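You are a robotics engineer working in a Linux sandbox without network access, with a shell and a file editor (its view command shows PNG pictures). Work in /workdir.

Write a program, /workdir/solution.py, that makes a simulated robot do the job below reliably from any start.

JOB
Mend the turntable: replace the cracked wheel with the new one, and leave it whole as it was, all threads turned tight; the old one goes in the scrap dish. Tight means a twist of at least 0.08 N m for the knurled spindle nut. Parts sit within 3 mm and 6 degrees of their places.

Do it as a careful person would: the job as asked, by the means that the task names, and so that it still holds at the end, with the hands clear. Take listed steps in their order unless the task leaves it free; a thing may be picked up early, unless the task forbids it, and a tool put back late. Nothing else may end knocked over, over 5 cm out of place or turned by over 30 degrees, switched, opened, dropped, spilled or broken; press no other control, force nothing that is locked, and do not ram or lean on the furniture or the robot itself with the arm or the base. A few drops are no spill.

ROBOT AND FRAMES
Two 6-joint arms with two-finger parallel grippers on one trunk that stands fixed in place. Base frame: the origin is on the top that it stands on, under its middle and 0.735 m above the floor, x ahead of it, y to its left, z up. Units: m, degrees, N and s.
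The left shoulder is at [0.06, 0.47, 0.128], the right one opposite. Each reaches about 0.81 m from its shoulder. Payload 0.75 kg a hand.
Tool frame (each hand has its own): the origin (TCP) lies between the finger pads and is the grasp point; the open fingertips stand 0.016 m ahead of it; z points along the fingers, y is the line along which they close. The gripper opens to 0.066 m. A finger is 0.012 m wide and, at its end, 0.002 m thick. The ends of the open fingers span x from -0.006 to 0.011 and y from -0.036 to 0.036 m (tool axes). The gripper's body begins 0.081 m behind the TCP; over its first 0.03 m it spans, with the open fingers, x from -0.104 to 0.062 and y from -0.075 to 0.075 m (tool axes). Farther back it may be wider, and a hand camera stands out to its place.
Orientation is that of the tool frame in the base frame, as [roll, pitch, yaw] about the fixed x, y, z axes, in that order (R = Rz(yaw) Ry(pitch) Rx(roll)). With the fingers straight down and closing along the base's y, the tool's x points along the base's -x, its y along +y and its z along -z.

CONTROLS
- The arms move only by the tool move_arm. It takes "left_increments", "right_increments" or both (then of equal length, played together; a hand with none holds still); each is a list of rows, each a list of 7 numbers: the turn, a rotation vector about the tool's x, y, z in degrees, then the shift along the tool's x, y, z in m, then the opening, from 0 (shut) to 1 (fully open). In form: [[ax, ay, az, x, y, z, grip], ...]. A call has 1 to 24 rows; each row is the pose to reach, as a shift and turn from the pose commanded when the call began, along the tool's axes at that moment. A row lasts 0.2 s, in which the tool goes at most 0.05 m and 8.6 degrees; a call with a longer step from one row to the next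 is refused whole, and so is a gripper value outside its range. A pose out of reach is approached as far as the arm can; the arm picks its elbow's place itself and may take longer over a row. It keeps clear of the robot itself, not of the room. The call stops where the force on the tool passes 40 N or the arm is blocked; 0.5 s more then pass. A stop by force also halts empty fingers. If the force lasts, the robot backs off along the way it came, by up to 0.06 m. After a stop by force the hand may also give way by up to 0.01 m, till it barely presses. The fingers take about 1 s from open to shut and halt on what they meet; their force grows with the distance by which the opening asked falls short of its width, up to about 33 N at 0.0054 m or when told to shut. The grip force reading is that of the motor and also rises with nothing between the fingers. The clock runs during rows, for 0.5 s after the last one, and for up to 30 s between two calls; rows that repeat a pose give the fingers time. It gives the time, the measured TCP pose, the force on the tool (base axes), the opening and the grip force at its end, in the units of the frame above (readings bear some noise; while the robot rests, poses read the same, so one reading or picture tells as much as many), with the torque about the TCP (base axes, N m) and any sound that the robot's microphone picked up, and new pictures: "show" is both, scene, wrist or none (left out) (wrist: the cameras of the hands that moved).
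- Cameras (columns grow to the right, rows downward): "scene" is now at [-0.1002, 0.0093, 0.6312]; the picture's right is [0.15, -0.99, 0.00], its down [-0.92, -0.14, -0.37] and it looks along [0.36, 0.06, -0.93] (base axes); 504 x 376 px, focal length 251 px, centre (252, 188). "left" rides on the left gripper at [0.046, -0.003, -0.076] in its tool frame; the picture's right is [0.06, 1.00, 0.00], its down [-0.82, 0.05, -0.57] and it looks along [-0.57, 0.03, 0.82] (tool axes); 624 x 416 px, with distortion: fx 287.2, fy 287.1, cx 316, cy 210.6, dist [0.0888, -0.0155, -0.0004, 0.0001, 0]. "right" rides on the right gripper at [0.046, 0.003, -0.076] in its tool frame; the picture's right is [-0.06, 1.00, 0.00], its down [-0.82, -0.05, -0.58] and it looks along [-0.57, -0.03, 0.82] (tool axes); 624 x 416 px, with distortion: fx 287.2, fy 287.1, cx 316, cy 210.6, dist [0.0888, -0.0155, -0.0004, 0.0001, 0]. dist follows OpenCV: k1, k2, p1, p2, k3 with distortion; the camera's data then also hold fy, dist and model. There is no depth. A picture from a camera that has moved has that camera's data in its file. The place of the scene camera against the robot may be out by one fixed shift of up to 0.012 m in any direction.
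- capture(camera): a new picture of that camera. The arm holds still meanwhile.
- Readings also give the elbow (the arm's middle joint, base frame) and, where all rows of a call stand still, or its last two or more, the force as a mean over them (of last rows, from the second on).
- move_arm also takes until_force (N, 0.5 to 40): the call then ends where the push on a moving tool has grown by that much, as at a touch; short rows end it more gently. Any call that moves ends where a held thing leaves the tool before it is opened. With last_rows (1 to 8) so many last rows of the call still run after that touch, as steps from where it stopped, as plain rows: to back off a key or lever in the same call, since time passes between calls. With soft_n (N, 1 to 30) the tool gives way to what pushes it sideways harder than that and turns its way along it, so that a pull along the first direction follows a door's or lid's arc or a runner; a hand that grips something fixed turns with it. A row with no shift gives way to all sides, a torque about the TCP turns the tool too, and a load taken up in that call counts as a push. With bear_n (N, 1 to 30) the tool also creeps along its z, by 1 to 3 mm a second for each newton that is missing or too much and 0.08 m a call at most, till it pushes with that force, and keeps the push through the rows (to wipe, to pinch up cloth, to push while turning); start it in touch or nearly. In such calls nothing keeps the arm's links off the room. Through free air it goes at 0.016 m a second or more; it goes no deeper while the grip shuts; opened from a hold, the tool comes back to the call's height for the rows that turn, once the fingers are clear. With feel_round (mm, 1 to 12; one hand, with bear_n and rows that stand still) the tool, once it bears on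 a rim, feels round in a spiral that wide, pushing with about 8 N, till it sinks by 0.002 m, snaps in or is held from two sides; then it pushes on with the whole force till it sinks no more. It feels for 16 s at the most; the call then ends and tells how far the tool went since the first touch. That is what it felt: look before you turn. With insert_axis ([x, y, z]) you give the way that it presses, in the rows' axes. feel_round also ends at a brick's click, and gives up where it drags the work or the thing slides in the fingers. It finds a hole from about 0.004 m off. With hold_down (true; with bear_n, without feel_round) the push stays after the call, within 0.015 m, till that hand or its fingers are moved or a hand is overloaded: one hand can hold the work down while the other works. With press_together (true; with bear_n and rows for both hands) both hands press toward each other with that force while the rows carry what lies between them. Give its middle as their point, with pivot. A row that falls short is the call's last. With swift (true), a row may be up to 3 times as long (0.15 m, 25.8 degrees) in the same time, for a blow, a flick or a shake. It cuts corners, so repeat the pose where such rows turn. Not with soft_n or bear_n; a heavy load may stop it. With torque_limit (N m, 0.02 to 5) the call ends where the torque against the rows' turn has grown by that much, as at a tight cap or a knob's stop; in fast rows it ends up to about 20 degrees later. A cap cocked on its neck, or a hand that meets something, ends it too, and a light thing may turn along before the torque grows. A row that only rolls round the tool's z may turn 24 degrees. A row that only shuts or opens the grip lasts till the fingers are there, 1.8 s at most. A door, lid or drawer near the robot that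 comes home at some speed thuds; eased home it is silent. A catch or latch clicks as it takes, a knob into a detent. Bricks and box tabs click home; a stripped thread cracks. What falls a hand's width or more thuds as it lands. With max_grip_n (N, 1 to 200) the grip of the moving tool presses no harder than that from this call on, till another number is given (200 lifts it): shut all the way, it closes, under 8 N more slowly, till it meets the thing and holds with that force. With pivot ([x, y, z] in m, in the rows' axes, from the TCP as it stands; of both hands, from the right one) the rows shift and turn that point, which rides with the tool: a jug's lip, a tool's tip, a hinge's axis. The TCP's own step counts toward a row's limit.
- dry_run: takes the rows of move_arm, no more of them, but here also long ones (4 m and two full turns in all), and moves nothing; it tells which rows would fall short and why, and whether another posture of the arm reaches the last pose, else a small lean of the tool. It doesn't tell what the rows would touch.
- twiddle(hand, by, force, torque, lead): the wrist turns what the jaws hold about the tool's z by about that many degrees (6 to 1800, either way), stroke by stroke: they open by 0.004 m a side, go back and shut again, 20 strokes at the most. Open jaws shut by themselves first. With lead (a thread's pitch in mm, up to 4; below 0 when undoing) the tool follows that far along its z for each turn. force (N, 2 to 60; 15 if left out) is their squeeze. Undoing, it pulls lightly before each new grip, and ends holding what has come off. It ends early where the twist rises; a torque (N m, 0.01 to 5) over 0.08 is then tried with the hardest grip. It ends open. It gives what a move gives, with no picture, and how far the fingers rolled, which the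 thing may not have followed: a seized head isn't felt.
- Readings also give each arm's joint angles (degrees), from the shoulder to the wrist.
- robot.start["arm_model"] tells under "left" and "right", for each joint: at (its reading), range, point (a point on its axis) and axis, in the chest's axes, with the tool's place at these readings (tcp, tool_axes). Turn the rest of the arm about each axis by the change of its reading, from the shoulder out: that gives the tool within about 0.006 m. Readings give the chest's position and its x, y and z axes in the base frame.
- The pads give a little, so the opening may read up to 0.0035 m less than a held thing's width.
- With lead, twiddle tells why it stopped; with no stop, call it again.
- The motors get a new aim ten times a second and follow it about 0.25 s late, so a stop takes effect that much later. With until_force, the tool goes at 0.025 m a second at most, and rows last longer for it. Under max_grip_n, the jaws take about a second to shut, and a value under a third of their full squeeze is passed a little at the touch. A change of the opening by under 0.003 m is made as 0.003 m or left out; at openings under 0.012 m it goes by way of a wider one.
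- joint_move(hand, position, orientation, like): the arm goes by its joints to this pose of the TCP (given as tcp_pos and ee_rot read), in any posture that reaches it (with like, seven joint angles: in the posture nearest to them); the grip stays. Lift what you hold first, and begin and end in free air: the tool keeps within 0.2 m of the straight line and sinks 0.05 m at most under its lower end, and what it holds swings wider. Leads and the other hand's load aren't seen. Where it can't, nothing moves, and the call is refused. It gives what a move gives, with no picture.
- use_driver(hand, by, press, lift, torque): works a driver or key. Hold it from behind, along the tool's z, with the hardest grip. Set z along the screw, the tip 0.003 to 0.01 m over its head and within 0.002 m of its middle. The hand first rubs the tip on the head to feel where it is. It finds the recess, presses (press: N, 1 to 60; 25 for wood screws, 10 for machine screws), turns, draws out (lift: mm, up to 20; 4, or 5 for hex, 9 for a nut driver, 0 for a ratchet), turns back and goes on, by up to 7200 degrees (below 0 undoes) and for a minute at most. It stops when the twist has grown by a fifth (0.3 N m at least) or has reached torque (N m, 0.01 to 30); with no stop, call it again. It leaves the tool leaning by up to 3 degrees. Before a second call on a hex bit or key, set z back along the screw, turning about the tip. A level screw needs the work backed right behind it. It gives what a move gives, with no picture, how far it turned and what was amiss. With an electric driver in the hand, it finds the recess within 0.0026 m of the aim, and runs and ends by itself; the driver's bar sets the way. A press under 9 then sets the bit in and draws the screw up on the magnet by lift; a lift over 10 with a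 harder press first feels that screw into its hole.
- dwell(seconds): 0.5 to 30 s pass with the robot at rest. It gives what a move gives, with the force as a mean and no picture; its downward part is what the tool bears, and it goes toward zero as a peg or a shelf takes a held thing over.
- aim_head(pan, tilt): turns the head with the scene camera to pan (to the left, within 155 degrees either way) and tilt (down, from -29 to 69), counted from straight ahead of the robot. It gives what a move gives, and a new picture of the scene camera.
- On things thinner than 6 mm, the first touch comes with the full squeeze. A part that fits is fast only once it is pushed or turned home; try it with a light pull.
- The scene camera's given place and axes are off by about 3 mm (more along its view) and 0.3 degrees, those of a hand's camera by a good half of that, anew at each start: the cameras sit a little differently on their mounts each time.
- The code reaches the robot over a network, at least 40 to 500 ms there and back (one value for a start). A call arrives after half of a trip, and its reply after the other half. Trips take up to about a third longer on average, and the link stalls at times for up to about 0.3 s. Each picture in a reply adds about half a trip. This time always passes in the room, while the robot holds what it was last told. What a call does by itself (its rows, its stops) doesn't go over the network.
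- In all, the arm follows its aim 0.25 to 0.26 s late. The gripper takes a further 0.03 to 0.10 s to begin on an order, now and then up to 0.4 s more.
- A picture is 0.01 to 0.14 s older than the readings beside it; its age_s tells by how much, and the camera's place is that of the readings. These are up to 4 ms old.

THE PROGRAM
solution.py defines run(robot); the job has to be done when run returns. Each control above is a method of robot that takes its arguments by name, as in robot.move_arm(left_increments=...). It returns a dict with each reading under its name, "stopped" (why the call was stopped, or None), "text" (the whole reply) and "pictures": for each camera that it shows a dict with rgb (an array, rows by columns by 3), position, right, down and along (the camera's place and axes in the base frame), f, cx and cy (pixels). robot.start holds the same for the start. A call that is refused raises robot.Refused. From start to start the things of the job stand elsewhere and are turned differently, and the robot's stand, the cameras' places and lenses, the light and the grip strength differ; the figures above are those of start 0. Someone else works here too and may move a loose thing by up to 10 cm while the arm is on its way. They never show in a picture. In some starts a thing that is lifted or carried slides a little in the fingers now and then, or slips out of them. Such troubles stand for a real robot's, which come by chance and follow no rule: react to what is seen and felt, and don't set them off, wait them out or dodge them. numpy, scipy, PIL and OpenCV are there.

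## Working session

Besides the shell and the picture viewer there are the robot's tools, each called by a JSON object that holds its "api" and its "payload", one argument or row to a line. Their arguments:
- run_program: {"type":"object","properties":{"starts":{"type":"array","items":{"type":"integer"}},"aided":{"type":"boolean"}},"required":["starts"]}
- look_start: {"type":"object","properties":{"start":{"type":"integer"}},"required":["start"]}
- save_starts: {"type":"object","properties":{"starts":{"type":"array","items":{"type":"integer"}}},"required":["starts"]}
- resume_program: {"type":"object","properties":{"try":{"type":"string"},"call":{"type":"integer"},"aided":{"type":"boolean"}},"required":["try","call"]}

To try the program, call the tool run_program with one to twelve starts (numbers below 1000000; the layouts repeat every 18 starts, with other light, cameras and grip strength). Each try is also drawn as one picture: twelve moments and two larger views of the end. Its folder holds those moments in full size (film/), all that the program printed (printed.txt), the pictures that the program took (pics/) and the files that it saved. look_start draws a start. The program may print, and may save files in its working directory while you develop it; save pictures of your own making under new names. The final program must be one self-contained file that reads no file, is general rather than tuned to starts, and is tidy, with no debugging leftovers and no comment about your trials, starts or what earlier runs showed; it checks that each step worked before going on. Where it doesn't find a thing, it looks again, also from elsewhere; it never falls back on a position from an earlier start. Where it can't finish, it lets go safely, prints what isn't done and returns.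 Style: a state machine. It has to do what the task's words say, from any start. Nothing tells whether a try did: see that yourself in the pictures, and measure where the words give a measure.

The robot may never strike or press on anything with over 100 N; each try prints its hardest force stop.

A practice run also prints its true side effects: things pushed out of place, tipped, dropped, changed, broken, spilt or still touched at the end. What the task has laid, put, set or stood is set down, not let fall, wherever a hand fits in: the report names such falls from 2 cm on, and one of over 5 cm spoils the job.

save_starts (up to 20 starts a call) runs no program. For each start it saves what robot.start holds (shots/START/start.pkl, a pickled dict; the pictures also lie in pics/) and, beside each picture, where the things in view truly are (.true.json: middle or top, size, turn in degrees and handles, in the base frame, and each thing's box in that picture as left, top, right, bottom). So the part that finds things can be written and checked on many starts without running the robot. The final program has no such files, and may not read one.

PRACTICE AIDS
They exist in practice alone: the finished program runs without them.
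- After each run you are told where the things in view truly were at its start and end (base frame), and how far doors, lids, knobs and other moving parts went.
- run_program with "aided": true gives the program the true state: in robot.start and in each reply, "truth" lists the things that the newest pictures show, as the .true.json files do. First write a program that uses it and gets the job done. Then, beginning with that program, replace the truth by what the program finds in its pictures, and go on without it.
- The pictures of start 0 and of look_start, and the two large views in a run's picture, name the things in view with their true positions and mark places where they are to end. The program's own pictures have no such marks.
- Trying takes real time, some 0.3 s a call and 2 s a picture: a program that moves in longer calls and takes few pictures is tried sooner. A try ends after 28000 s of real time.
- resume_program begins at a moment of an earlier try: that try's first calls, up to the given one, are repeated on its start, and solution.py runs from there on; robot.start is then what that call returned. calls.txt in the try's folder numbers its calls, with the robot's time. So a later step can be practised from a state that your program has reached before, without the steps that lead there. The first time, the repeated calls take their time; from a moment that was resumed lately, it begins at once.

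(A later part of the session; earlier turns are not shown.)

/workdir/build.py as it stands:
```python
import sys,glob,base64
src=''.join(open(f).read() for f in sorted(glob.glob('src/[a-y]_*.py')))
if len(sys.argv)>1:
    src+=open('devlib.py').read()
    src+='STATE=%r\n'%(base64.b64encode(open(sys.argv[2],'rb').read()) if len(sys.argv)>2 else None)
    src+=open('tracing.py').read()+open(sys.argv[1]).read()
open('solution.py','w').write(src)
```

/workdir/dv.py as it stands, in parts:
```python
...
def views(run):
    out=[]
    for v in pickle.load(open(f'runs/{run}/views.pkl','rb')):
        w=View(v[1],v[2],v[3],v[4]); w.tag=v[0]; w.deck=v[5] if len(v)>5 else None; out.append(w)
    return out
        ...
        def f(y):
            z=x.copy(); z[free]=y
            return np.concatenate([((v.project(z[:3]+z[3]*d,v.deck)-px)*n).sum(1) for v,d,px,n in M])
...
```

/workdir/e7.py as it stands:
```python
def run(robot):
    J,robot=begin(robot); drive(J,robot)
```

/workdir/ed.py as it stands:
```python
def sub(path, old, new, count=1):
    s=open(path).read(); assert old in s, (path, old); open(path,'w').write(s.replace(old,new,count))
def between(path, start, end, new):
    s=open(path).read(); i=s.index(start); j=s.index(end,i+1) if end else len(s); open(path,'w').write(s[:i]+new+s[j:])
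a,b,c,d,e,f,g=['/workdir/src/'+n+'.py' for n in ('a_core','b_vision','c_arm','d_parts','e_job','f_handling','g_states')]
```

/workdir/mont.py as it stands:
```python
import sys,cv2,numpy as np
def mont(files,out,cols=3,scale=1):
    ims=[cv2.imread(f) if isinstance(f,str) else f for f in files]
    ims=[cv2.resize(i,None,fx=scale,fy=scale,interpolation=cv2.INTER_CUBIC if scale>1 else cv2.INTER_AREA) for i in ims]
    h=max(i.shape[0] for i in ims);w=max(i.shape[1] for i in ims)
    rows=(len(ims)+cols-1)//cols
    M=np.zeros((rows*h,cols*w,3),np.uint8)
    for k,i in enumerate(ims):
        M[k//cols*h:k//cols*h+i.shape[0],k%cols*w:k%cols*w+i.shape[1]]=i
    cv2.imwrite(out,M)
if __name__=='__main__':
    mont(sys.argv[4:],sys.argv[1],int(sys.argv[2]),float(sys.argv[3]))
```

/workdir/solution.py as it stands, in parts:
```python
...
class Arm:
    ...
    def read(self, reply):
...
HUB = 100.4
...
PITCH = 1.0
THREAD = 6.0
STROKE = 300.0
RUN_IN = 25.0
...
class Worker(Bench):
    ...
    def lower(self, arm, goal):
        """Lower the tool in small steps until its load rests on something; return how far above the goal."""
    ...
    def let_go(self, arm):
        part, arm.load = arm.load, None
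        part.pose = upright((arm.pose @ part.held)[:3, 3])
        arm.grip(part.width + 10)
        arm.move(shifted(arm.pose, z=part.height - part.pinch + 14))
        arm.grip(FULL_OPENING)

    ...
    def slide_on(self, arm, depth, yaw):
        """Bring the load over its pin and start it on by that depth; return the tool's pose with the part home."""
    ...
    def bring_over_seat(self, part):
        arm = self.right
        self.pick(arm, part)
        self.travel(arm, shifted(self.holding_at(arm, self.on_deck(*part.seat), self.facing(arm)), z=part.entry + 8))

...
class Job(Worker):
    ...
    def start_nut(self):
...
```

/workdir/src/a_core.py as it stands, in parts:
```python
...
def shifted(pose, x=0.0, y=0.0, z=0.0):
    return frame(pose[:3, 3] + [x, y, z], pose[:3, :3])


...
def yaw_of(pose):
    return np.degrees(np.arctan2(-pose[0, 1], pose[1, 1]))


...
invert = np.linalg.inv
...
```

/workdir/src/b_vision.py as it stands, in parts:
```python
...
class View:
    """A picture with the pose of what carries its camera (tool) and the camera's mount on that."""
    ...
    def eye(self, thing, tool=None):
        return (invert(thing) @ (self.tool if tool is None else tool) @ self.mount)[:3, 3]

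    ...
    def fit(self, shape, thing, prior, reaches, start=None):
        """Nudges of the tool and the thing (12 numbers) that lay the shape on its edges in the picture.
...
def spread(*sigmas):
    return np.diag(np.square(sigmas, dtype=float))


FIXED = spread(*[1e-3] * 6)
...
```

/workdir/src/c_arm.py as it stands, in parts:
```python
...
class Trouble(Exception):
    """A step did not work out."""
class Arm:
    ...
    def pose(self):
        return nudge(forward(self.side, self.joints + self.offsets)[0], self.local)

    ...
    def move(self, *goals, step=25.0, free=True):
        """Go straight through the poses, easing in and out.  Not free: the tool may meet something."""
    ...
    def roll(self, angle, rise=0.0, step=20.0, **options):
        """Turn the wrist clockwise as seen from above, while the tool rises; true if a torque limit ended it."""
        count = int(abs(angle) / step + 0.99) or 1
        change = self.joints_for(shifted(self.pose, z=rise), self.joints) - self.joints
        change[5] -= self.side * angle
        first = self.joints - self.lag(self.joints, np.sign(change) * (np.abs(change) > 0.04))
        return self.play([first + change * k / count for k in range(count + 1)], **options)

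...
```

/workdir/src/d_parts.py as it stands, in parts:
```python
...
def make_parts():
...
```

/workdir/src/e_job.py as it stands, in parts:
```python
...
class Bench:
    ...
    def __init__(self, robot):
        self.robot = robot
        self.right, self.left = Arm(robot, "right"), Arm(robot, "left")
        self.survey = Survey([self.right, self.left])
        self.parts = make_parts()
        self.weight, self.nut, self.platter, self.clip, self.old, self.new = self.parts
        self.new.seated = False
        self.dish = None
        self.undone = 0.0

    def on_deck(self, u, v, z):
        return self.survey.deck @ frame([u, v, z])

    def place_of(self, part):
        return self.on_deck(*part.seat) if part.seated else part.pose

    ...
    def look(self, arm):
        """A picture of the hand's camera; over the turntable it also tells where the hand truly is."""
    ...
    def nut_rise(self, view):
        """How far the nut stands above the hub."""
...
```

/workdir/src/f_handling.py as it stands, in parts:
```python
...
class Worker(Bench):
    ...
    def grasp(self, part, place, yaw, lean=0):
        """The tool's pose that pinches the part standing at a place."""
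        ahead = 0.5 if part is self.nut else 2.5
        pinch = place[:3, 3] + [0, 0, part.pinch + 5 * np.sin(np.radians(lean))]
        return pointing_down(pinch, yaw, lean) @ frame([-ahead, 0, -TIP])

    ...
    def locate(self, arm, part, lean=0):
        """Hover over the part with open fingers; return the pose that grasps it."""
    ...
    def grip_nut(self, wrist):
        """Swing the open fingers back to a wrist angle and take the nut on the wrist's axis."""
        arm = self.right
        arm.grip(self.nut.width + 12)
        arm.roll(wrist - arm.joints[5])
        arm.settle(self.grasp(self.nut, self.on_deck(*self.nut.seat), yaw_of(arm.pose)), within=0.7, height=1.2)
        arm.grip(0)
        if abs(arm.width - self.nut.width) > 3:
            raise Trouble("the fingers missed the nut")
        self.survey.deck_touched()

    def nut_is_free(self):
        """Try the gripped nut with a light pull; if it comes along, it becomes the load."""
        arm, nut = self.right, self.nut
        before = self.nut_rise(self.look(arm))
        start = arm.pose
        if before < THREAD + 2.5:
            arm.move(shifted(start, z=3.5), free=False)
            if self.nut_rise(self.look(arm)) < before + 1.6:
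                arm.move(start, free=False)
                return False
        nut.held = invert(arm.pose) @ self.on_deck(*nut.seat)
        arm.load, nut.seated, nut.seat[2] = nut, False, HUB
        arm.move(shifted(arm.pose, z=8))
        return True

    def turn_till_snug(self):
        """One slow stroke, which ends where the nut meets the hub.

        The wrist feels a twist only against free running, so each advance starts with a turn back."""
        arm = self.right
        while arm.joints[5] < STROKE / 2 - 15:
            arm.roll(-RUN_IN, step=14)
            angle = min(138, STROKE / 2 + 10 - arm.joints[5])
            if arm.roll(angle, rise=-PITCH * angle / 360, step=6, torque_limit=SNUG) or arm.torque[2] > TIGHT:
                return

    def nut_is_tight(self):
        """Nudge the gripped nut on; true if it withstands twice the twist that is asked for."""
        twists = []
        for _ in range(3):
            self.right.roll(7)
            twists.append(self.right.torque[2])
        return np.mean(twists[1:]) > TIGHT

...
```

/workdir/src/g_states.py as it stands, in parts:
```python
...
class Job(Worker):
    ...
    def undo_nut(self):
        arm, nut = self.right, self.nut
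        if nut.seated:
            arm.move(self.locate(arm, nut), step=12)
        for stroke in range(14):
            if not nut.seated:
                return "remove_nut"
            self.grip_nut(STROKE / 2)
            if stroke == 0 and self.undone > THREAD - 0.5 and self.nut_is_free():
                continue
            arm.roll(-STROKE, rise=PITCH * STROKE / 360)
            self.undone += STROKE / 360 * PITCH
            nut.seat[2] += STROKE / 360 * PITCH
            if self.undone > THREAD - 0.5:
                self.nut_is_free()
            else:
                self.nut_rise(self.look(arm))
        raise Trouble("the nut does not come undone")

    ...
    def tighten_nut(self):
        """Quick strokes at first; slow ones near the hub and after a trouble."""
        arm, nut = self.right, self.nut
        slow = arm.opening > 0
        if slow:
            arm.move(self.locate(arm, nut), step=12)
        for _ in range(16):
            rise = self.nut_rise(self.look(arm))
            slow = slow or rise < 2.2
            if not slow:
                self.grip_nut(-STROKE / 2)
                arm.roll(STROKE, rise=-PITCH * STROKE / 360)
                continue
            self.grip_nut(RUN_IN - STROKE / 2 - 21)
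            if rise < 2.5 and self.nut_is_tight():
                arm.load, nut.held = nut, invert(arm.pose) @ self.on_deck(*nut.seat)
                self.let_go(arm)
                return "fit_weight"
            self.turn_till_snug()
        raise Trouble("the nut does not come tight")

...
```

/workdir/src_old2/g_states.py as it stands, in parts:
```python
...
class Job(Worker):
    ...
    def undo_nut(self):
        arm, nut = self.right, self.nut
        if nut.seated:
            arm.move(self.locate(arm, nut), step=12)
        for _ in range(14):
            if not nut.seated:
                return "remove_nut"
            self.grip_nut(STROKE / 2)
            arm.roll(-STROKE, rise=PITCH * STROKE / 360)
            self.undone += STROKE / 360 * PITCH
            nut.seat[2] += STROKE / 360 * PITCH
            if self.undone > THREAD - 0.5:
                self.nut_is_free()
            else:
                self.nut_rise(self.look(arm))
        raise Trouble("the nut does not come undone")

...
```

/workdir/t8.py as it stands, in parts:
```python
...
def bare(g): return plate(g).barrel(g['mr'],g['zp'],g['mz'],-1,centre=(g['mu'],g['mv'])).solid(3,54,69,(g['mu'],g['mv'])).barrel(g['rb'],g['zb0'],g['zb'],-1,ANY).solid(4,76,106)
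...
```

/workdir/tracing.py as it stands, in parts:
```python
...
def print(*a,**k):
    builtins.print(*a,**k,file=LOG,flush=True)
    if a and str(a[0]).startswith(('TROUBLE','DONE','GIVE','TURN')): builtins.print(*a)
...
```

View /workdir/v/a.png

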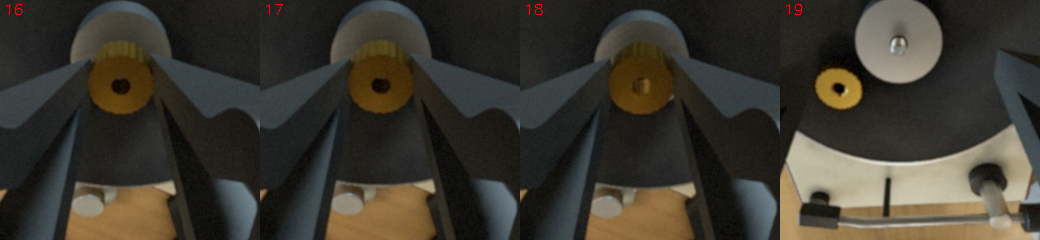

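```bash
cd /workdir && cat > t22.py <<'EOF'
from dv import *
import re,os
for run in sorted(glob.glob('runs/03[2-7]*')):
    if not os.path.exists(run+'/views.pkl'): continue
    V=pickle.load(open(run+'/views.pkl','rb')); s=''
    for i,v in enumerate(V):
        if v[0] in('undo_nut','start_nut') and len(v)>7 and 17<v[4]<24:
            p=(invert(v[5])@v[2])[:3,3]; s+=' %s#%d %.1f(%.1f)'%(v[0][0],v[7],p[2]-118.7,np.hypot(*p[:2]))
    print(run[5:],s)
EOF
python3 t22.py
```

```text
032_start104  u#46 2.2(0.7) u#54 3.0(1.0) u#59 4.6(0.8) u#65 3.1(0.7) u#70 4.5(0.8) u#76 6.6(1.2) u#83 8.0(0.9) u#85 8.2(0.8) u#94 9.9(0.8)
032_start105  u#42 1.9(0.3) u#49 2.8(0.5) u#56 4.5(0.3) u#62 3.7(1.1) u#68 5.9(0.4) u#74 6.0(1.1) u#80 8.0(0.8) u#82 8.1(0.9) u#97 10.8(0.8) s#324 -86.3(217.4) s#328 15.5(0.9) s#333 6.3(1.3) s#335 6.3(1.3)
032_start107  u#43 -0.1(1.0) u#49 3.0(1.1) u#55 4.2(0.3) u#61 4.0(0.7) u#67 4.9(0.2) u#74 6.8(0.2) u#80 6.4(0.6) u#82 7.7(0.7) u#89 11.2(0.8) s#363 -86.7(213.6) s#367 12.3(1.2) s#374 4.9(2.2) s#376 4.8(2.3)
032_start109  u#45 0.6(0.7) u#51 3.5(0.2) u#56 4.7(0.2) u#62 3.7(0.4) u#67 4.5(0.1) u#72 5.9(0.6) u#77 6.8(0.5) u#79 6.9(0.5) u#85 10.3(0.8) s#452 -86.5(203.1) s#456 13.9(0.7) s#461 5.6(0.5) s#463 5.7(0.6)
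037_start104  u#45 1.3(0.1) u#52 2.9(1.0) u#58 3.3(0.3) u#63 4.5(0.6) u#69 4.8(0.8) u#74 6.4(0.5) u#80 5.8(0.1) u#82 6.1(0.1) u#90 12.1(1.2) s#354 -88.9(201.0) s#358 12.0(3.6) s#365 12.0(2.6) s#375 11.0(3.1) s#386 8.3(2.1) s#397 19.5(1.8) s#402 6.2(1.5) s#404 6.4(1.5)
037_start110  u#41 1.6(0.1) u#47 3.6(0.3) u#53 2.8(0.2) u#59 4.2(0.6) u#64 5.4(0.3) u#69 6.6(0.3) u#74 7.6(0.2) u#76 7.7(0.2) u#82 9.9(0.7) s#299 -86.8(223.6) s#303 11.5(1.5) s#307 4.3(2.1) s#309 4.3(2.1)
037_start111  u#41 1.8(0.4) u#50 3.1(0.7) u#55 3.9(0.2) u#62 4.7(0.2) u#68 6.1(0.1) u#74 5.1(1.2) u#81 6.7(0.2) u#83 6.8(0.2) u#92 12.2(1.5) s#319 -87.5(225.9) s#323 12.5(1.1) s#327 5.6(0.7) s#329 5.7(0.6)
037_start114  u#44 2.4(0.1) u#50 2.0(1.5) u#57 3.9(0.1) u#66 5.3(0.5) u#72 4.2(0.2) u#77 5.5(0.2) u#83 6.7(1.2) u#85 7.2(1.2) u#94 10.9(2.8) s#354 -86.8(175.7) s#358 22.2(1.6) s#363 7.5(0.9) s#365 8.2(0.9)
```

```bash
cd /workdir && python3 - <<'EOF'
from ed import *
between(f,"    def nut_is_free(self):","    def turn_till_snug",'''    def nut_is_free(self):
        """Near the thread's end, try the gripped nut with a light pull; if it comes along, it becomes the load."""
        arm, nut = self.right, self.nut
        view, start = self.look(arm), arm.pose
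        if (start @ nut.held)[2, 3] > HUB + THREAD - 2:
            arm.move(shifted(start, z=3.5), free=False)
            self.look(arm)
            if arm.pose[2, 3] > start[2, 3] + 1.9 or (arm.pose @ nut.held)[2, 3] > HUB + THREAD + 4.5:
                arm.load, nut.seated, nut.seat[2] = nut, False, HUB
                arm.move(shifted(arm.pose, z=8))
                return True
            arm.move(start, free=False)
        self.nut_rise(view)
        return False

''')
sub(f,'''            raise Trouble("the fingers missed the nut")
''','''            raise Trouble("the fingers missed the nut")
        self.nut.held = invert(arm.pose) @ self.place_of(self.nut)
''')
sub(f,"self.grasp(self.nut, self.on_deck(*self.nut.seat), yaw_of(arm.pose))","self.grasp(self.nut, self.place_of(self.nut), yaw_of(arm.pose))")
between(g,"        for stroke in range(14):","        raise Trouble(\"the nut does not come undone\")",'''        for _ in range(14):
            if not nut.seated:
                return "remove_nut"
            self.grip_nut(STROKE / 2)
            arm.roll(-STROKE, rise=PITCH * STROKE / 360)
            if self.nut_is_free():
                return "remove_nut"
''')
sub(g,'''        if nut.seated:
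            arm.move(self.locate(arm, nut), step=12)
        for _ in range(14):
            if not nut.seated:
                return "remove_nut"
            self.grip_nut(STROKE / 2)
''','''        grasp = None if arm.load else self.locate(arm, nut)
        if not nut.seated:
            return "remove_nut"
        arm.move(grasp, step=12)
        for _ in range(14):
            self.grip_nut(STROKE / 2)
''')
sub(g,"arm.load, nut.held = nut, invert(arm.pose) @ self.on_deck(*nut.seat)","arm.load = nut")
sub(e,"        self.undone = 0.0\n","")
EOF
sed -n '/def undo_nut/,/def remove_nut/p;/def start_nut/,/def fit_weight/p' src/g_states.py
```

```text
    def undo_nut(self):
        arm, nut = self.right, self.nut
        grasp = None if arm.load else self.locate(arm, nut)
        if not nut.seated:
            return "remove_nut"
        arm.move(grasp, step=12)
        for _ in range(14):
            self.grip_nut(STROKE / 2)
            arm.roll(-STROKE, rise=PITCH * STROKE / 360)
            if self.nut_is_free():
                return "remove_nut"
        raise Trouble("the nut does not come undone")

    def remove_nut(self):
    def start_nut(self):
        arm, nut = self.right, self.nut
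        self.bring_over_seat(nut)
        for _ in range(4):
            arm.roll(-STROKE / 2 - arm.joints[5])
            home = self.slide_on(arm, -0.5, yaw_of(arm.pose))
            self.lower(arm, shifted(home, z=THREAD - 1))
            arm.roll(STROKE, rise=-PITCH * STROKE / 360 - 1)
            arm.load, nut.seated, nut.seat[2] = None, True, HUB + THREAD - PITCH * STROKE / 360
            if not self.nut_is_free():
                return "tighten_nut"
        raise Trouble("the nut does not catch on its thread")

    def tighten_nut(self):
        """Quick strokes at first; slow ones near the hub and after a trouble."""
        arm, nut = self.right, self.nut
        slow = arm.opening > 0
        if slow:
            arm.move(self.locate(arm, nut), step=12)
        for _ in range(16):
            rise = self.nut_rise(self.look(arm))
            slow = slow or rise < 2.2
            if not slow:
                self.grip_nut(-STROKE / 2)
                arm.roll(STROKE, rise=-PITCH * STROKE / 360)
                continue
            self.grip_nut(RUN_IN - STROKE / 2 - 21)
            if rise < 2.5 and self.nut_is_tight():
                arm.load = nut
                self.let_go(arm)
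                return "fit_weight"
            self.turn_till_snug()
        raise Trouble("the nut does not come tight")

    def fit_weight(self):
```

```bash
cd /workdir && python3 - <<'EOF'
from ed import *
between(g,"    def start_nut(self):","    def fit_weight",'''    def start_nut(self):
        arm, nut = self.right, self.nut
        if not nut.seated:
            self.bring_over_seat(nut)
        for _ in range(4):
            if nut.seated:
                return "tighten_nut"
            arm.roll(-STROKE / 2 - arm.joints[5])
            home = self.slide_on(arm, -0.5, yaw_of(arm.pose))
            self.lower(arm, shifted(home, z=THREAD - 1))
            arm.load, nut.seated, nut.seat[2] = None, True, HUB + THREAD - 1
            arm.roll(STROKE, rise=-PITCH * STROKE / 360 - 1)
            self.nut_is_free()
        raise Trouble("the nut does not catch on its thread")

    def tighten_nut(self):
        """Quick strokes at first and slow ones near the hub, which begin earlier after a trouble."""
        arm, nut, near = self.right, self.nut, 2.2
        if arm.opening:
            grasp, near = self.locate(arm, nut), 3.5
            if not nut.seated:
                return "start_nut"
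            arm.move(grasp, step=12)
        for _ in range(16):
            if self.nut_rise(self.look(arm)) > near:
                self.grip_nut(-STROKE / 2)
                arm.roll(STROKE, rise=-PITCH * STROKE / 360 - 0.5)
                continue
            self.grip_nut(RUN_IN - STROKE / 2 - 21)
            if self.nut_is_tight():
                arm.load = nut
                self.let_go(arm)
                return "fit_weight"
            self.turn_till_snug()
        raise Trouble("the nut does not come tight")

''')
sub(g,'''        if not nut.seated:
            self.bring_over_seat(nut)
''','''        if not nut.seated:
            nut.seat[2] = HUB
            self.bring_over_seat(nut)
''')
EOF
python3 build.py e7.py && python3 -c "import ast;ast.parse(open('solution.py').read())"
```

```text
(no output)
```

{"api": "run_program", "payload": {
  "starts": [200,203,206,207,211,215]
}}

```text
start 200: the program ran to its end; ended at 727 s after 431 calls; force stops 0; side effects: none; picture: runs/039_start200/film.png
truly, at the start (base frame, m): turntable middle [0.192, -0.041, 0.054], turned 83.0 degrees; new wheel middle [0.248, 0.254, 0.017], turned 93.0 degrees; platter middle [0.188, -0.076, 0.08], turned 83.0 degrees; record weight middle [0.188, -0.076, 0.117], turned 83.0 degrees; turntable scrap top [0.031, 0.213, 0.004], turned 87.0 degrees; spares tray middle [0.211, 0.287, 0.006], turned 93.0 degrees; scrap dish middle [0.031, 0.213, 0.011], turned 87.0 degrees
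truly, at the end (base frame, m): turntable middle [0.19, -0.049, 0.054], turned 82.0 degrees; new wheel middle [0.237, -0.054, 0.064], turned 93.0 degrees; platter middle [0.185, -0.083, 0.08], turned 83.0 degrees; record weight middle [0.185, -0.082, 0.117], turned 82.0 degrees; axle clip middle [0.237, -0.053, 0.074], turned 5.0 degrees; cracked wheel middle [0.031, 0.213, 0.009], turned 83.0 degrees; turntable scrap top [0.031, 0.212, 0.004], turned 87.0 degrees; spares tray middle [0.212, 0.286, 0.006], turned 93.0 degrees; scrap dish middle [0.031, 0.212, 0.011], turned 87.0 degrees
DONE

start 203: the program ran to its end; ended at 727 s after 448 calls; force stops 0; side effects: none; picture: runs/039_start203/film.png
truly, at the start (base frame, m): turntable middle [0.186, -0.088, 0.054], turned 85.0 degrees; new wheel middle [0.247, 0.17, 0.017], turned 84.0 degrees; platter middle [0.183, -0.123, 0.08], turned 85.0 degrees; record weight middle [0.183, -0.123, 0.117], turned 85.0 degrees; turntable scrap top [0.042, 0.209, 0.004], turned 77.0 degrees; spares tray middle [0.216, 0.208, 0.006], turned 84.0 degrees; scrap dish middle [0.042, 0.209, 0.011], turned 77.0 degrees
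truly, at the end (base frame, m): turntable middle [0.184, -0.094, 0.054], turned 85.0 degrees; new wheel middle [0.231, -0.097, 0.064], turned 83.0 degrees; platter middle [0.181, -0.129, 0.08], turned 85.0 degrees; record weight middle [0.182, -0.129, 0.117], turned 85.0 degrees; axle clip middle [0.231, -0.096, 0.074], turned 8.0 degrees; cracked wheel middle [0.041, 0.207, 0.009], turned 85.0 degrees; turntable scrap top [0.042, 0.209, 0.004], turned 77.0 degrees; spares tray middle [0.216, 0.208, 0.006], turned 84.0 degrees; scrap dish middle [0.042, 0.209, 0.011], turned 77.0 degrees
DONE

start 206: the program ran to its end; ended at 774 s after 442 calls; force stops 0; side effects: none; picture: runs/039_start206/film.png
truly, at the start (base frame, m): turntable middle [0.197, -0.088, 0.054], turned 93.0 degrees; new wheel middle [0.227, 0.156, 0.017], turned 90.0 degrees; platter middle [0.199, -0.123, 0.08], turned 93.0 degrees; record weight middle [0.199, -0.123, 0.117], turned 93.0 degrees; turntable scrap top [0.034, 0.197, 0.004], turned 93.0 degrees; spares tray middle [0.192, 0.191, 0.006], turned 90.0 degrees; scrap dish middle [0.034, 0.197, 0.011], turned 93.0 degrees
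truly, at the end (base frame, m): turntable middle [0.195, -0.092, 0.054], turned 92.0 degrees; new wheel middle [0.242, -0.088, 0.064], turned 89.0 degrees; platter middle [0.197, -0.127, 0.08], turned 92.0 degrees; record weight middle [0.197, -0.126, 0.117], turned 92.0 degrees; axle clip middle [0.242, -0.088, 0.074], turned 16.0 degrees; knurled spindle nut middle [0.197, -0.127, 0.106], turned -42.0 degrees; cracked wheel middle [0.056, 0.201, 0.009], turned 92.0 degrees; turntable scrap top [0.039, 0.196, 0.004], turned 93.0 degrees; spares tray middle [0.192, 0.191, 0.006], turned 90.0 degrees; scrap dish middle [0.039, 0.196, 0.011], turned 93.0 degrees
DONE

start 207: the program ran to its end; ended at 794 s after 492 calls; force stops 0; side effects: none; picture: runs/039_start207/film.png
truly, at the start (base frame, m): turntable middle [0.18, -0.11, 0.054], turned 88.0 degrees; new wheel middle [0.238, 0.19, 0.017], turned 86.0 degrees; platter middle [0.179, -0.145, 0.08], turned 88.0 degrees; record weight middle [0.179, -0.145, 0.117], turned 88.0 degrees; turntable scrap top [0.036, 0.183, 0.004], turned 102.0 degrees; spares tray middle [0.205, 0.228, 0.006], turned 86.0 degrees; scrap dish middle [0.036, 0.183, 0.011], turned 102.0 degrees
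truly, at the end (base frame, m): turntable middle [0.177, -0.117, 0.054], turned 87.0 degrees; new wheel middle [0.224, -0.117, 0.064], turned 86.0 degrees; platter middle [0.176, -0.152, 0.08], turned 84.0 degrees; record weight middle [0.176, -0.15, 0.117], turned 86.0 degrees; axle clip middle [0.224, -0.117, 0.074], turned 11.0 degrees; knurled spindle nut middle [0.176, -0.152, 0.106], turned -37.0 degrees; cracked wheel middle [0.033, 0.186, 0.009], turned 80.0 degrees; turntable scrap top [0.033, 0.183, 0.004], turned 102.0 degrees; spares tray middle [0.205, 0.228, 0.006], turned 86.0 degrees; scrap dish middle [0.033, 0.183, 0.011], turned 102.0 degrees
TROUBLE #132 remove_platter the platter does not sit well in the fingers
TROUBLE #323 fit_platter the platter does not sit well in the fingers
TROUBLE #325 fit_platter the right arm was stopped in row 1 (right hand): the held thing left the tool; the commanded pose is now the measured one
DONE

start 211: the program ran to its end; ended at 700 s after 459 calls; force stops 0; side effects: none; picture: runs/039_start211/film.png
truly, at the start (base frame, m): turntable middle [0.191, -0.129, 0.054], turned 89.0 degrees; new wheel middle [0.237, 0.154, 0.017], turned 84.0 degrees; platter middle [0.19, -0.164, 0.08], turned 89.0 degrees; record weight middle [0.19, -0.164, 0.117], turned 89.0 degrees; turntable scrap top [0.025, 0.216, 0.004], turned 67.0 degrees; spares tray middle [0.206, 0.192, 0.006], turned 84.0 degrees
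truly, at the end (base frame, m): turntable middle [0.19, -0.133, 0.054], turned 88.0 degrees; new wheel middle [0.236, -0.132, 0.064], turned 85.0 degrees; platter middle [0.188, -0.168, 0.08], turned 88.0 degrees; record weight middle [0.188, -0.168, 0.117], turned 88.0 degrees; axle clip middle [0.236, -0.132, 0.074], turned 12.0 degrees; cracked wheel middle [0.022, 0.214, 0.009], turned 88.0 degrees; turntable scrap top [0.025, 0.215, 0.004], turned 67.0 degrees; spares tray middle [0.206, 0.192, 0.006], turned 84.0 degrees; scrap dish middle [0.025, 0.215, 0.011], turned 67.0 degrees
DONE

start 215: the program ran to its end; ended at 708 s after 469 calls; force stops 0; side effects: none; picture: runs/039_start215/film.png
truly, at the start (base frame, m): turntable middle [0.207, -0.165, 0.054], turned 104.0 degrees; new wheel middle [0.239, 0.166, 0.017], turned 95.0 degrees; platter middle [0.216, -0.199, 0.08], turned 104.0 degrees; record weight middle [0.216, -0.199, 0.117], turned 104.0 degrees; turntable scrap top [0.022, 0.199, 0.004], turned 108.0 degrees; spares tray middle [0.201, 0.198, 0.006], turned 95.0 degrees
truly, at the end (base frame, m): turntable middle [0.201, -0.175, 0.054], turned 101.0 degrees; new wheel middle [0.247, -0.165, 0.064], turned 94.0 degrees; platter middle [0.208, -0.21, 0.08], turned 99.0 degrees; record weight middle [0.208, -0.209, 0.117], turned 105.0 degrees; cracked wheel middle [0.017, 0.191, 0.009], turned 101.0 degrees; turntable scrap top [0.023, 0.198, 0.004], turned 108.0 degrees; spares tray middle [0.201, 0.198, 0.006], turned 95.0 degrees; scrap dish middle [0.023, 0.198, 0.011], turned 108.0 degrees
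TROUBLE #299 fit_platter the right arm was stopped in row 7 (right hand): the held thing left the tool; the commanded pose is now the measured one
DONE
```

```bash
cd /workdir && for s in 207 215; do echo "=== $s"; sed -n '/== remove_platter/,/== remove_clip/p;/== fit_platter/,/== start_nut/p' runs/039_start$s/log.txt | cut -c1-190; done; echo == 104;  sed -n '/== fit_platter/,/== start_nut/p' runs/037_start104/log.txt | cut -c1-190
```

```text
=== 207
== remove_platter 196s stash 123
  #125 v25 r 0.93 [-0.4 -0.6 -1.   0.   0.2 -0. ] deck [ 175.2 -146.1]
     spot platter 1.00 1.00 ([175.2, -146.1, 60.4], [-0.0, 0.0, 60.4])
     width 37.6 #129 yaw 87 lean 0 grip 32.6
  #132 v26 r
     load platter 0.42 [-1.1 -0.2  7.4 -0.1 -0. ] at [ 3.1  0.  45.8]
TROUBLE #132 remove_platter the platter does not sit well in the fingers
== remove_platter 215s stash 136
  #139 v27 r
     load platter 0.43 [-1.1 -0.2  7.4 -0.1 -0.1] at [ 2.1 -0.2 53.2]
     lowered -0.6 [ 3.5 -0.1 21.5]
  #147 v28 r
     spot platter 0.99 0.99 ([265.5, -470.4, 0.3], [-318.6, -108.8, 0.3])
== remove_clip 233s stash 147
== fit_platter 490s stash 313
  #316 v59 r
     spot platter 0.99 1.00 ([263.1, -473.2, 0.6], [-318.0, -102.3, 0.6])
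     width 37.4 #320 yaw 87 lean 0 grip 32.7
  #323 v60 r
     load platter 0.27 [ 1.9  0.1 10.9  0.   0. ] at [ 1.1  0.  45.1]
TROUBLE #323 fit_platter the platter does not sit well in the fingers
#325 507s      TROUBLE r p [ 262.23 -473.28   58.63] yaw 87.0 z [-0.28 -0.08] w 0.0 F [-0.7 -0.6  0.7] Tz 0.0
TROUBLE #325 fit_platter the right arm was stopped in row 1 (right hand): the held thing left the tool; the commanded pose is now the measured one
== fit_platter 515s stash 331
  #333 v61 r
     spot platter 0.00 0.00 None
  #335 v62 r
     spot platter 0.97 1.00 ([264.2, -474.5, 0.7], [-319.2, -103.4, 0.7])
     width 37.6 #339 yaw 87 lean 0 grip 33.0
  #342 v63 r
     load platter 0.99 [-0.9  0.1  1.   0.1 -0.1] at [ 2.4  0.1 45.6]
  #345 v64 r
     load platter 0.99 [ 0. -0. -0. -0. -0.] at [ 2.4  0.1 45.6]
     on #351 [ 0.    0.   21.28] [1.8 1.4 4.2]
     lowered -0.2 [ 2.1  3.2 13.7]
  #358 v65 r 0.91 [-0.1  0.   0.4  0.  -0.2  0. ] deck [ 178.3 -150.1]
     spot platter 1.00 1.00 ([178.3, -150.1, 60.4], [-0.0, -0.0, 60.4])
== start_nut 554s stash 358
=== 215
== remove_platter 168s stash 109
  #111 v25 r 0.93 [-0.1 -0.5  0.2  0.1  0.   0.1] deck [ 205.3 -205.3]
     spot platter 1.00 1.00 ([205.3, -205.3, 60.4], [-0.0, 0.0, 60.4])
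     width 37.4 #114 yaw 103 lean 0 grip 33.2
  #117 v26 r
     load platter 1.00 [ 0.1 -0.2 -0.1  0.  -0.1] at [ 1.9 -0.2 43.7]
  #120 v27 r
     load platter 1.00 [ 0.  0.  0. -0.  0.] at [ 1.9 -0.2 43.7]
     lowered 0.3 [ 0.8  2.9 16.8]
  #127 v28 r
     spot platter 0.99 1.00 ([265.8, -469.6, 0.1], [-271.2, -1.5, 0.1])
== remove_clip 195s stash 127
== fit_platter 434s stash 289
  #292 v60 r
     spot platter 0.98 0.99 ([263.1, -471.7, -1.2], [-268.1, -8.6, -1.2])
     width 37.4 #295 yaw 101 lean 0 grip 32.8
  #298 v61 r
     load platter 1.00 [ 0.2  0.2 -0.5 -0.1  0. ] at [ 2.2  0.2 44.7]
#299 449s      TROUBLE r p [ 264.96 -469.31  123.12] yaw 101.6 z [ 0.19 -0.01] w 0.0 F [-2.8 -0.2 -1.7] Tz -0.05
TROUBLE #299 fit_platter the right arm was stopped in row 7 (right hand): the held thing left the tool; the commanded pose is now the measured one
== fit_platter 456s stash 305
  #307 v62 r
     spot platter 0.01 0.00 None
  #309 v63 r
     spot platter 0.99 0.99 ([276.7, -467.5, -1.2], [-266.6, -22.7, -1.2])
     width 37.4 #313 yaw 101 lean 0 grip 32.5
  #316 v64 r
     load platter 0.99 [-0.3  0.2 -0.5 -0.1 -0. ] at [ 2.6  0.2 45.1]
  #319 v65 r
     load platter 0.99 [-0.1 -0.2  8.1  0.4 -0.1] at [ 2.6 -0.1 53.2]
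     on #322 [ 0.    0.   20.09] [-0.5  0.5  4.6]
     lowered -0.8 [-1.8  3.9 10.1]
  #330 v66 r 0.92 [ 0.1  0.   1.3  0.2 -0.3  0. ] deck [ 204.6 -209.2]
     spot platter 0.99 1.00 ([204.6, -209.1, 60.4], [0.0, -0.0, 60.4])
== start_nut 487s stash 330
== 104
== fit_platter 512s stash 303
  #306 v56 r
     spot platter 0.98 0.91 ([265.7, -473.6, -0.1], [-345.2, -80.8, -0.1])
     width 37.5 #309 yaw 89 lean 0 grip 31.7
  #312 v57 r
     load platter 0.92 [-0.1  0.2  0.1 -0.   0. ] at [ 2.1  0.2 45.8]
#313 529s      TROUBLE r p [ 266.76 -472.43  111.1 ] yaw 89.6 z [0.05 0.22] w 0.0 F [-2.4 -1.   0.6] Tz -0.04
TROUBLE #313 fit_platter the right arm was stopped in row 6 (right hand): the held thing left the tool; the commanded pose is now the measured one
== fit_platter 537s stash 319
  #321 v58 r
     spot platter 0.00 0.00 None
  #323 v59 r
     spot platter 1.00 0.91 ([266.0, -473.4, -0.2], [-345.0, -81.1, -0.2])
     width 37.5 #327 yaw 89 lean 0 grip 32.2
  #330 v60 r
     load platter 0.90 [-0.4 -0.1  0.1  0.1  0. ] at [ 3.  -0.1 44.6]
  #333 v61 r
     load platter 0.90 [-0. -0.  0.  0. -0.] at [ 3.  -0.1 44.6]
     on #337 [ 0.    0.   16.63] [0.5 0.8 2. ]
     lowered -0.9 [-0.3  6.7 18.4]
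  #345 v62 r 0.88 [ 0.1  0.2  1.2 -0.  -0.2  0. ] deck [ 189.6 -127.2]
     spot platter 1.00 0.89 ([189.6, -127.3, 60.4], [-0.1, 0.0, 60.4])
== start_nut 578s stash 345
```

```bash
cd /workdir && for s in 200 203 206 207 211 215; do echo "=== $s"; sed -n '/== start_nut/,/== fit_weight/p' runs/039_start$s/log.txt | sed 's/#[0-9]* v[0-9]* r.*//' | grep -v 'spot\|width\|^ *$' | awk '/rise/{printf "r%s ",$2;next} /load/{printf "L%s ",$4;next} {print}' | cut -c1-200; done
```

```text
=== 200
== start_nut 511s stash 308
L0.86 L0.82      on #324 [0.   0.   6.46] [ 1.7  7.9 14.7]
     lowered 1.4 [-0.9  0.2 12.6]
r5.60 == tighten_nut 546s stash 330
r5.83 r5.00 r4.01 r3.27 r2.52 r1.65  [-108 0.05] [-102 0.05] [-95 0.05] [-150 -0.06] [-12 0.10] [-67 0.00] [70 0.11] [16 0.03] [154 0.01]  
r0.98  [-108 0.05] [-101 0.06] [-95 0.04] [-149 -0.09] [-13 0.23]  
r0.27  [-110 0.29] [-104 0.25] [-98 0.15]== fit_weight 687s stash 407
=== 203
== start_nut 497s stash 321
L0.78 L0.79      on #335 [0.   0.   6.17] [-1.1  2.6  9.3]
     lowered 1.2 [ 0.  -1.5 11.7]
r5.61 == tighten_nut 529s stash 342
r5.70 r4.76 r3.81 r2.90 r1.99  [-109 0.11] [-102 0.08] [-95 0.08] [-149 -0.10] [-12 0.02] [-66 -0.04] [72 0.05] [17 0.03] [155 0.11]  
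r1.46  [-108 0.07] [-101 0.12] [-94 0.10] [-149 -0.01] [-11 0.03] [-65 0.01] [73 0.09] [18 -0.06] [156 0.02]  
r0.63  [-109 0.13] [-102 0.11] [-96 0.06] [-150 -0.04] [-13 0.16] [-67 -0.02] [5 -0.15 STOP]  
r0.53  [-110 0.29] [-104 0.23] [-98 0.22]== fit_weight 688s stash 422
=== 206
== start_nut 544s stash 315
L0.81 L0.70      on #331 [0.   0.   6.34] [1.6 3.7 8.7]
     lowered 1.2 [ 1.   3.2 16. ]
r5.29 == tighten_nut 582s stash 338
r5.43 r4.69 r3.53 r2.83 r2.28 r1.00  [-108 0.08] [-101 0.11] [-95 0.11] [-149 -0.09] [-11 0.05] [-66 0.00] [72 0.09] [17 -0.06] [155 0.07]  
r0.51  [-108 0.00] [-101 0.07] [-94 0.04] [-148 -0.04] [-30 -0.18 STOP]  
r0.56  [-112 0.39] [-106 0.27] [-100 0.20]== fit_weight 725s stash 410
=== 207
== start_nut 554s stash 358
L0.81 L0.75      on #376 [0.   0.   7.59] [2.3 3.6 6.9]
     lowered 1.3 [ 1.2  2.9 14.6]
r5.46 == tighten_nut 591s stash 383
r5.38 r4.51 r3.54 r2.64 r1.93  [-109 0.02] [-102 0.04] [-95 0.09] [-150 -0.04] [-13 0.06] [-68 -0.04] [70 0.03] [16 -0.10] [154 0.08]  
r0.99  [-109 0.06] [-103 0.05] [-96 0.05] [-151 -0.03] [-13 0.02] [-68 -0.02] [71 0.00] [16 0.02] [153 0.09]  
r0.61  [-110 0.07] [-103 0.08] [-96 0.00] [-151 -0.02] [-13 0.10] [-68 -0.08] [39 -0.17 STOP]  
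r0.49  [-111 0.37] [-106 0.36] [-100 0.18]== fit_weight 756s stash 468
=== 211
== start_nut 466s stash 318
L0.85 L0.75      on #334 [0.   0.   6.29] [ 3.8  6.8 14.6]
     lowered 1.4 [ 3.8 10.8 11.3]
r5.25 == tighten_nut 498s stash 340
r5.60 r4.59 r3.67 r2.93 r2.16  [-108 -0.02] [-102 0.08] [-95 0.04] [-149 0.01] [-12 -0.01] [-66 0.02] [72 0.02] [17 -0.09] [155 0.08]  
r1.38  [-108 0.01] [-101 0.02] [-94 0.03] [-149 -0.07] [-11 0.02] [-65 0.03] [73 0.03] [19 -0.05] [156 0.11]  
r0.84  [-109 0.04] [-102 0.05] [-95 0.09] [-149 -0.04] [-12 0.11] [-66 -0.02] [7 -0.11 STOP]  
r0.63  [-111 0.34] [-105 0.24] [-98 0.14]== fit_weight 662s stash 432
=== 215
== start_nut 487s stash 330
L0.82 L0.73      on #350 [0.   0.   7.85] [ 1.8 -0.5  6.7]
     lowered 1.2 [-0.6 -3.3  7.8]
r5.64 == tighten_nut 521s stash 357
r5.66 r4.87 r3.96 r3.15 r2.13  [-108 0.00] [-101 0.06] [-94 0.02] [-148 -0.05] [-10 0.05] [-65 -0.09] [73 0.08] [19 -0.02] [157 -0.03]  
r1.41  [-109 0.01] [-102 0.02] [-95 0.07] [-150 -0.02] [-12 0.00] [-66 -0.09] [72 -0.02] [18 0.00] [156 0.10]  
r1.20  [-109 0.03] [-101 0.00] [-94 0.03] [-148 -0.10] [-11 0.16] [-65 -0.10] [7 -0.14 STOP]  
r0.36  [-112 0.40] [-107 0.29] [-100 0.07]== fit_weight 674s stash 443
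```

```bash
cd /workdir && grep -c None runs/039*/log.txt; for s in 206 215; do echo "=== $s"; sed -n '/== scrap_old/,/== fit_new/p' runs/039_start$s/log.txt | cut -c1-170; done; grep -h SOUND runs/039*/log.txt | cut -c1-120
```

```text
runs/039_start200/log.txt:0
runs/039_start203/log.txt:0
runs/039_start206/log.txt:0
runs/039_start207/log.txt:1
runs/039_start211/log.txt:0
runs/039_start215/log.txt:1
=== 206
== scrap_old_wheel 336s stash 188
  #191 v38 l 0.90 [ 0.5 -0.2 -2.2 -0.5  0.1 -0.4] deck [ 200.  -127.7]
     spot cracked wheel 0.70 0.98 ([191.0, -52.1, 51.7], [75.9, 6.2, 51.7])
     width 42.9 #195 yaw -88 lean 1 grip 33.3
  #198 v39 l 0.86 [-0.8  0.   1.7  0.  -0.  -0.1] deck [ 199.6 -127.1]
     load cracked wheel 0.96 [ 0.3 -0.   1.6  0.   0. ] at [ 4.3 -0.  20.5]
  #201 v40 l
     dish [ 54. 200.   4.] -0 0.77
  #203 v41 l
     red True
  #205 v42 l
     load cracked wheel 0.91 [ 0.2  0.  -0.5 -0.   0. ] at [ 4.5  0.  19.9]
     lowered 0.9 [-2.1  3.9 16.8]
  #212 v43 l
     spot cracked wheel 0.76 0.89 ([58.7, 199.4, 5.2], [331.7, 128.4, 5.2])
== fetch_new_wheel 376s stash 212
  #214 v44 l
     spot new wheel 0.92 0.96 ([229.8, 154.7, 12.4], [280.5, -40.9, 12.4])
  #216 v45 l
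     spot new wheel 0.91 0.96 ([230.0, 155.6, 11.6], [281.4, -41.1, 11.6])
     width 42.6 #219 yaw -88 lean 0 grip 33.4
  #222 v46 l
     load new wheel 0.90 [-1.1  0.  -0.9  0.   0. ] at [ 2.4  0.  17.4]
  #225 v47 l 0.85 [ 0.4  0.3 -2.3  0.3  0.2 -0.1] deck [ 199.8 -127.2]
     load new wheel 0.92 [-0.1 -0.   0.3 -0.  -0. ] at [ 2.3  0.  17.7]
     lowered -1.7 [  6.4 -26.1   1.3]
  #233 v48 l 0.90 [-0.2 -0.6  1.8 -0.4 -0.2  0.2] deck [ 199.7 -127.3]
     spot new wheel 0.96 1.00 ([189.4, -52.0, 51.3], [75.6, 7.5, 51.3])
== fit_new_wheel 416s stash 235
=== 215
== scrap_old_wheel 291s stash 186
  #189 v39 l 0.46/0.79 [ 0.4 -0.6 -3.  -0.1 -0.1 -0. ] deck [ 202.3 -211. ]
     spot cracked wheel 0.79 0.97 ([181.2, -138.4, 51.9], [75.3, 6.8, 51.9])
  #191 v40 l 0.89 [ 0.1  0.  -0.1 -0.1  0.1  0.1] deck [ 202.  -211.2]
     spot cracked wheel 0.80 0.96 ([180.9, -138.6, 51.8], [75.3, 6.8, 51.8])
     width 42.9 #194 yaw -79 lean 20 grip 32.2
  #197 v41 l 0.84 [-0.   0.   0.1 -0.  -0.   0. ] deck [ 202.  -211.2]
     load cracked wheel 0.99 [ 0.1  0.  -0.3 -0.  -0. ] at [ 3.3  0.  18.2]
  #200 v42 l
     dish [ 14. 196.   4.] 108 0.67
  #202 v43 l
     red True
  #204 v44 l
     load cracked wheel 0.92 [ 0.2 -0.  -0.4 -0.  -0.1] at [ 3.5  0.  17.8]
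     lowered -2.6 [ 4.6 11.   2.7]
  #213 v45 l TRIM [-0.04 -0.11 -0.12  0.85  0.16 -1.01]
     spot cracked wheel 0.72 0.92 ([13.9, 194.5, 0.9], [434.2, 107.2, 0.9])
== fetch_new_wheel 329s stash 213
  #215 v46 l
     spot new wheel 0.94 0.99 ([231.5, 167.5, 10.7], [366.0, -101.3, 10.7])
  #217 v47 l
     spot new wheel 0.94 0.99 ([231.9, 168.1, 10.7], [366.6, -101.8, 10.7])
     width 42.5 #220 yaw -79 lean 20 grip 32.9
  #223 v48 l
     load new wheel 0.97 [-0.2  0.1 -0.4 -0.2 -0. ] at [ 3.   0.1 18.3]
  #226 v49 l 0.79 [-0.2 -0.  -0.1  0.  -0.  -0. ] deck [ 202.1 -211.2]
     load new wheel 0.99 [-0.1  0.   0.2 -0.1  0. ] at [ 2.9  0.1 18.5]
     lowered 0.0 [-3.  24.9  0.2]
  #233 v50 l 0.87 [ 0.1 -0.2 -0.   0.   0.  -0. ] deck [ 202.1 -211.1]
     spot new wheel 0.98 1.00 ([181.0, -138.8, 51.5], [74.9, 6.9, 51.5])
== fit_new_wheel 368s stash 235
     SOUND #151 ['heard: pop'] Fz -6
     SOUND #280 ['heard: snap'] Fz 22
     SOUND #151 ['heard: pop'] Fz -6
     SOUND #290 ['heard: snap'] Fz 21
     SOUND #151 ['heard: pop'] Fz -10
     SOUND #287 ['heard: snap'] Fz 22
     SOUND #167 ['heard: pop'] Fz -9
     SOUND #310 ['heard: snap'] Fz 28
     SOUND #159 ['heard: pop'] Fz -9
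     SOUND #288 ['heard: snap'] Fz 28
     SOUND #150 ['heard: pop'] Fz -9
     SOUND #286 ['heard: snap'] Fz 23
```

```bash
cd /workdir && cat > t23.py <<'EOF'
from dv import *
parts={p.name:p for p in make_parts()}
V=pickle.load(open('runs/039_start207/views.pkl','rb'))
for i in (26,27,60):
    v=V[i]; part=parts[v[11]]; held=v[10]; bare=View(v[1],np.eye(4),v[3],v[4])
    for z in (0,4,8,12):
        c,_,sh=bare.fit(part.shape,held,block_diag(FIXED,spread(3,.7,3,1,4,.01)),(5,3,2),[0]*6+[0,0,z,0,0,0]); print(i,z,'%.2f'%sh,c[6:])
EOF
python3 t23.py
```

```text
26 0 0.24 [ 1.51 -0.    0.46  0.03  1.57 -0.  ]
26 4 0.65 [-0.85  0.56  5.73 -0.89 -1.48 -0.  ]
26 8 0.97 [-1.88 -0.17  7.07 -0.04 -2.27 -0.  ]
26 12 0.97 [-1.88 -0.17  7.07 -0.04 -2.27 -0.  ]
27 0 0.25 [ 1.61  0.08  0.4  -0.08  1.59  0.  ]
27 4 0.49 [ 0.16  0.35  4.32  0.19 -1.01  0.  ]
27 8 0.97 [-1.85 -0.17  7.07 -0.06 -2.26 -0.  ]
27 12 0.97 [-1.85 -0.16  7.07 -0.06 -2.26 -0.  ]
60 0 0.00 [ 0.8  -0.35  0.82  1.07  2.27 -0.  ]
60 4 0.00 [-0.83  0.09  2.99  0.72 -1.11  0.  ]
60 8 0.37 [ 2.17 -0.11 10.43 -1.53  1.84  0.  ]
60 12 0.45 [ 1.25 -0.49 11.23 -1.2   0.93  0.  ]
```

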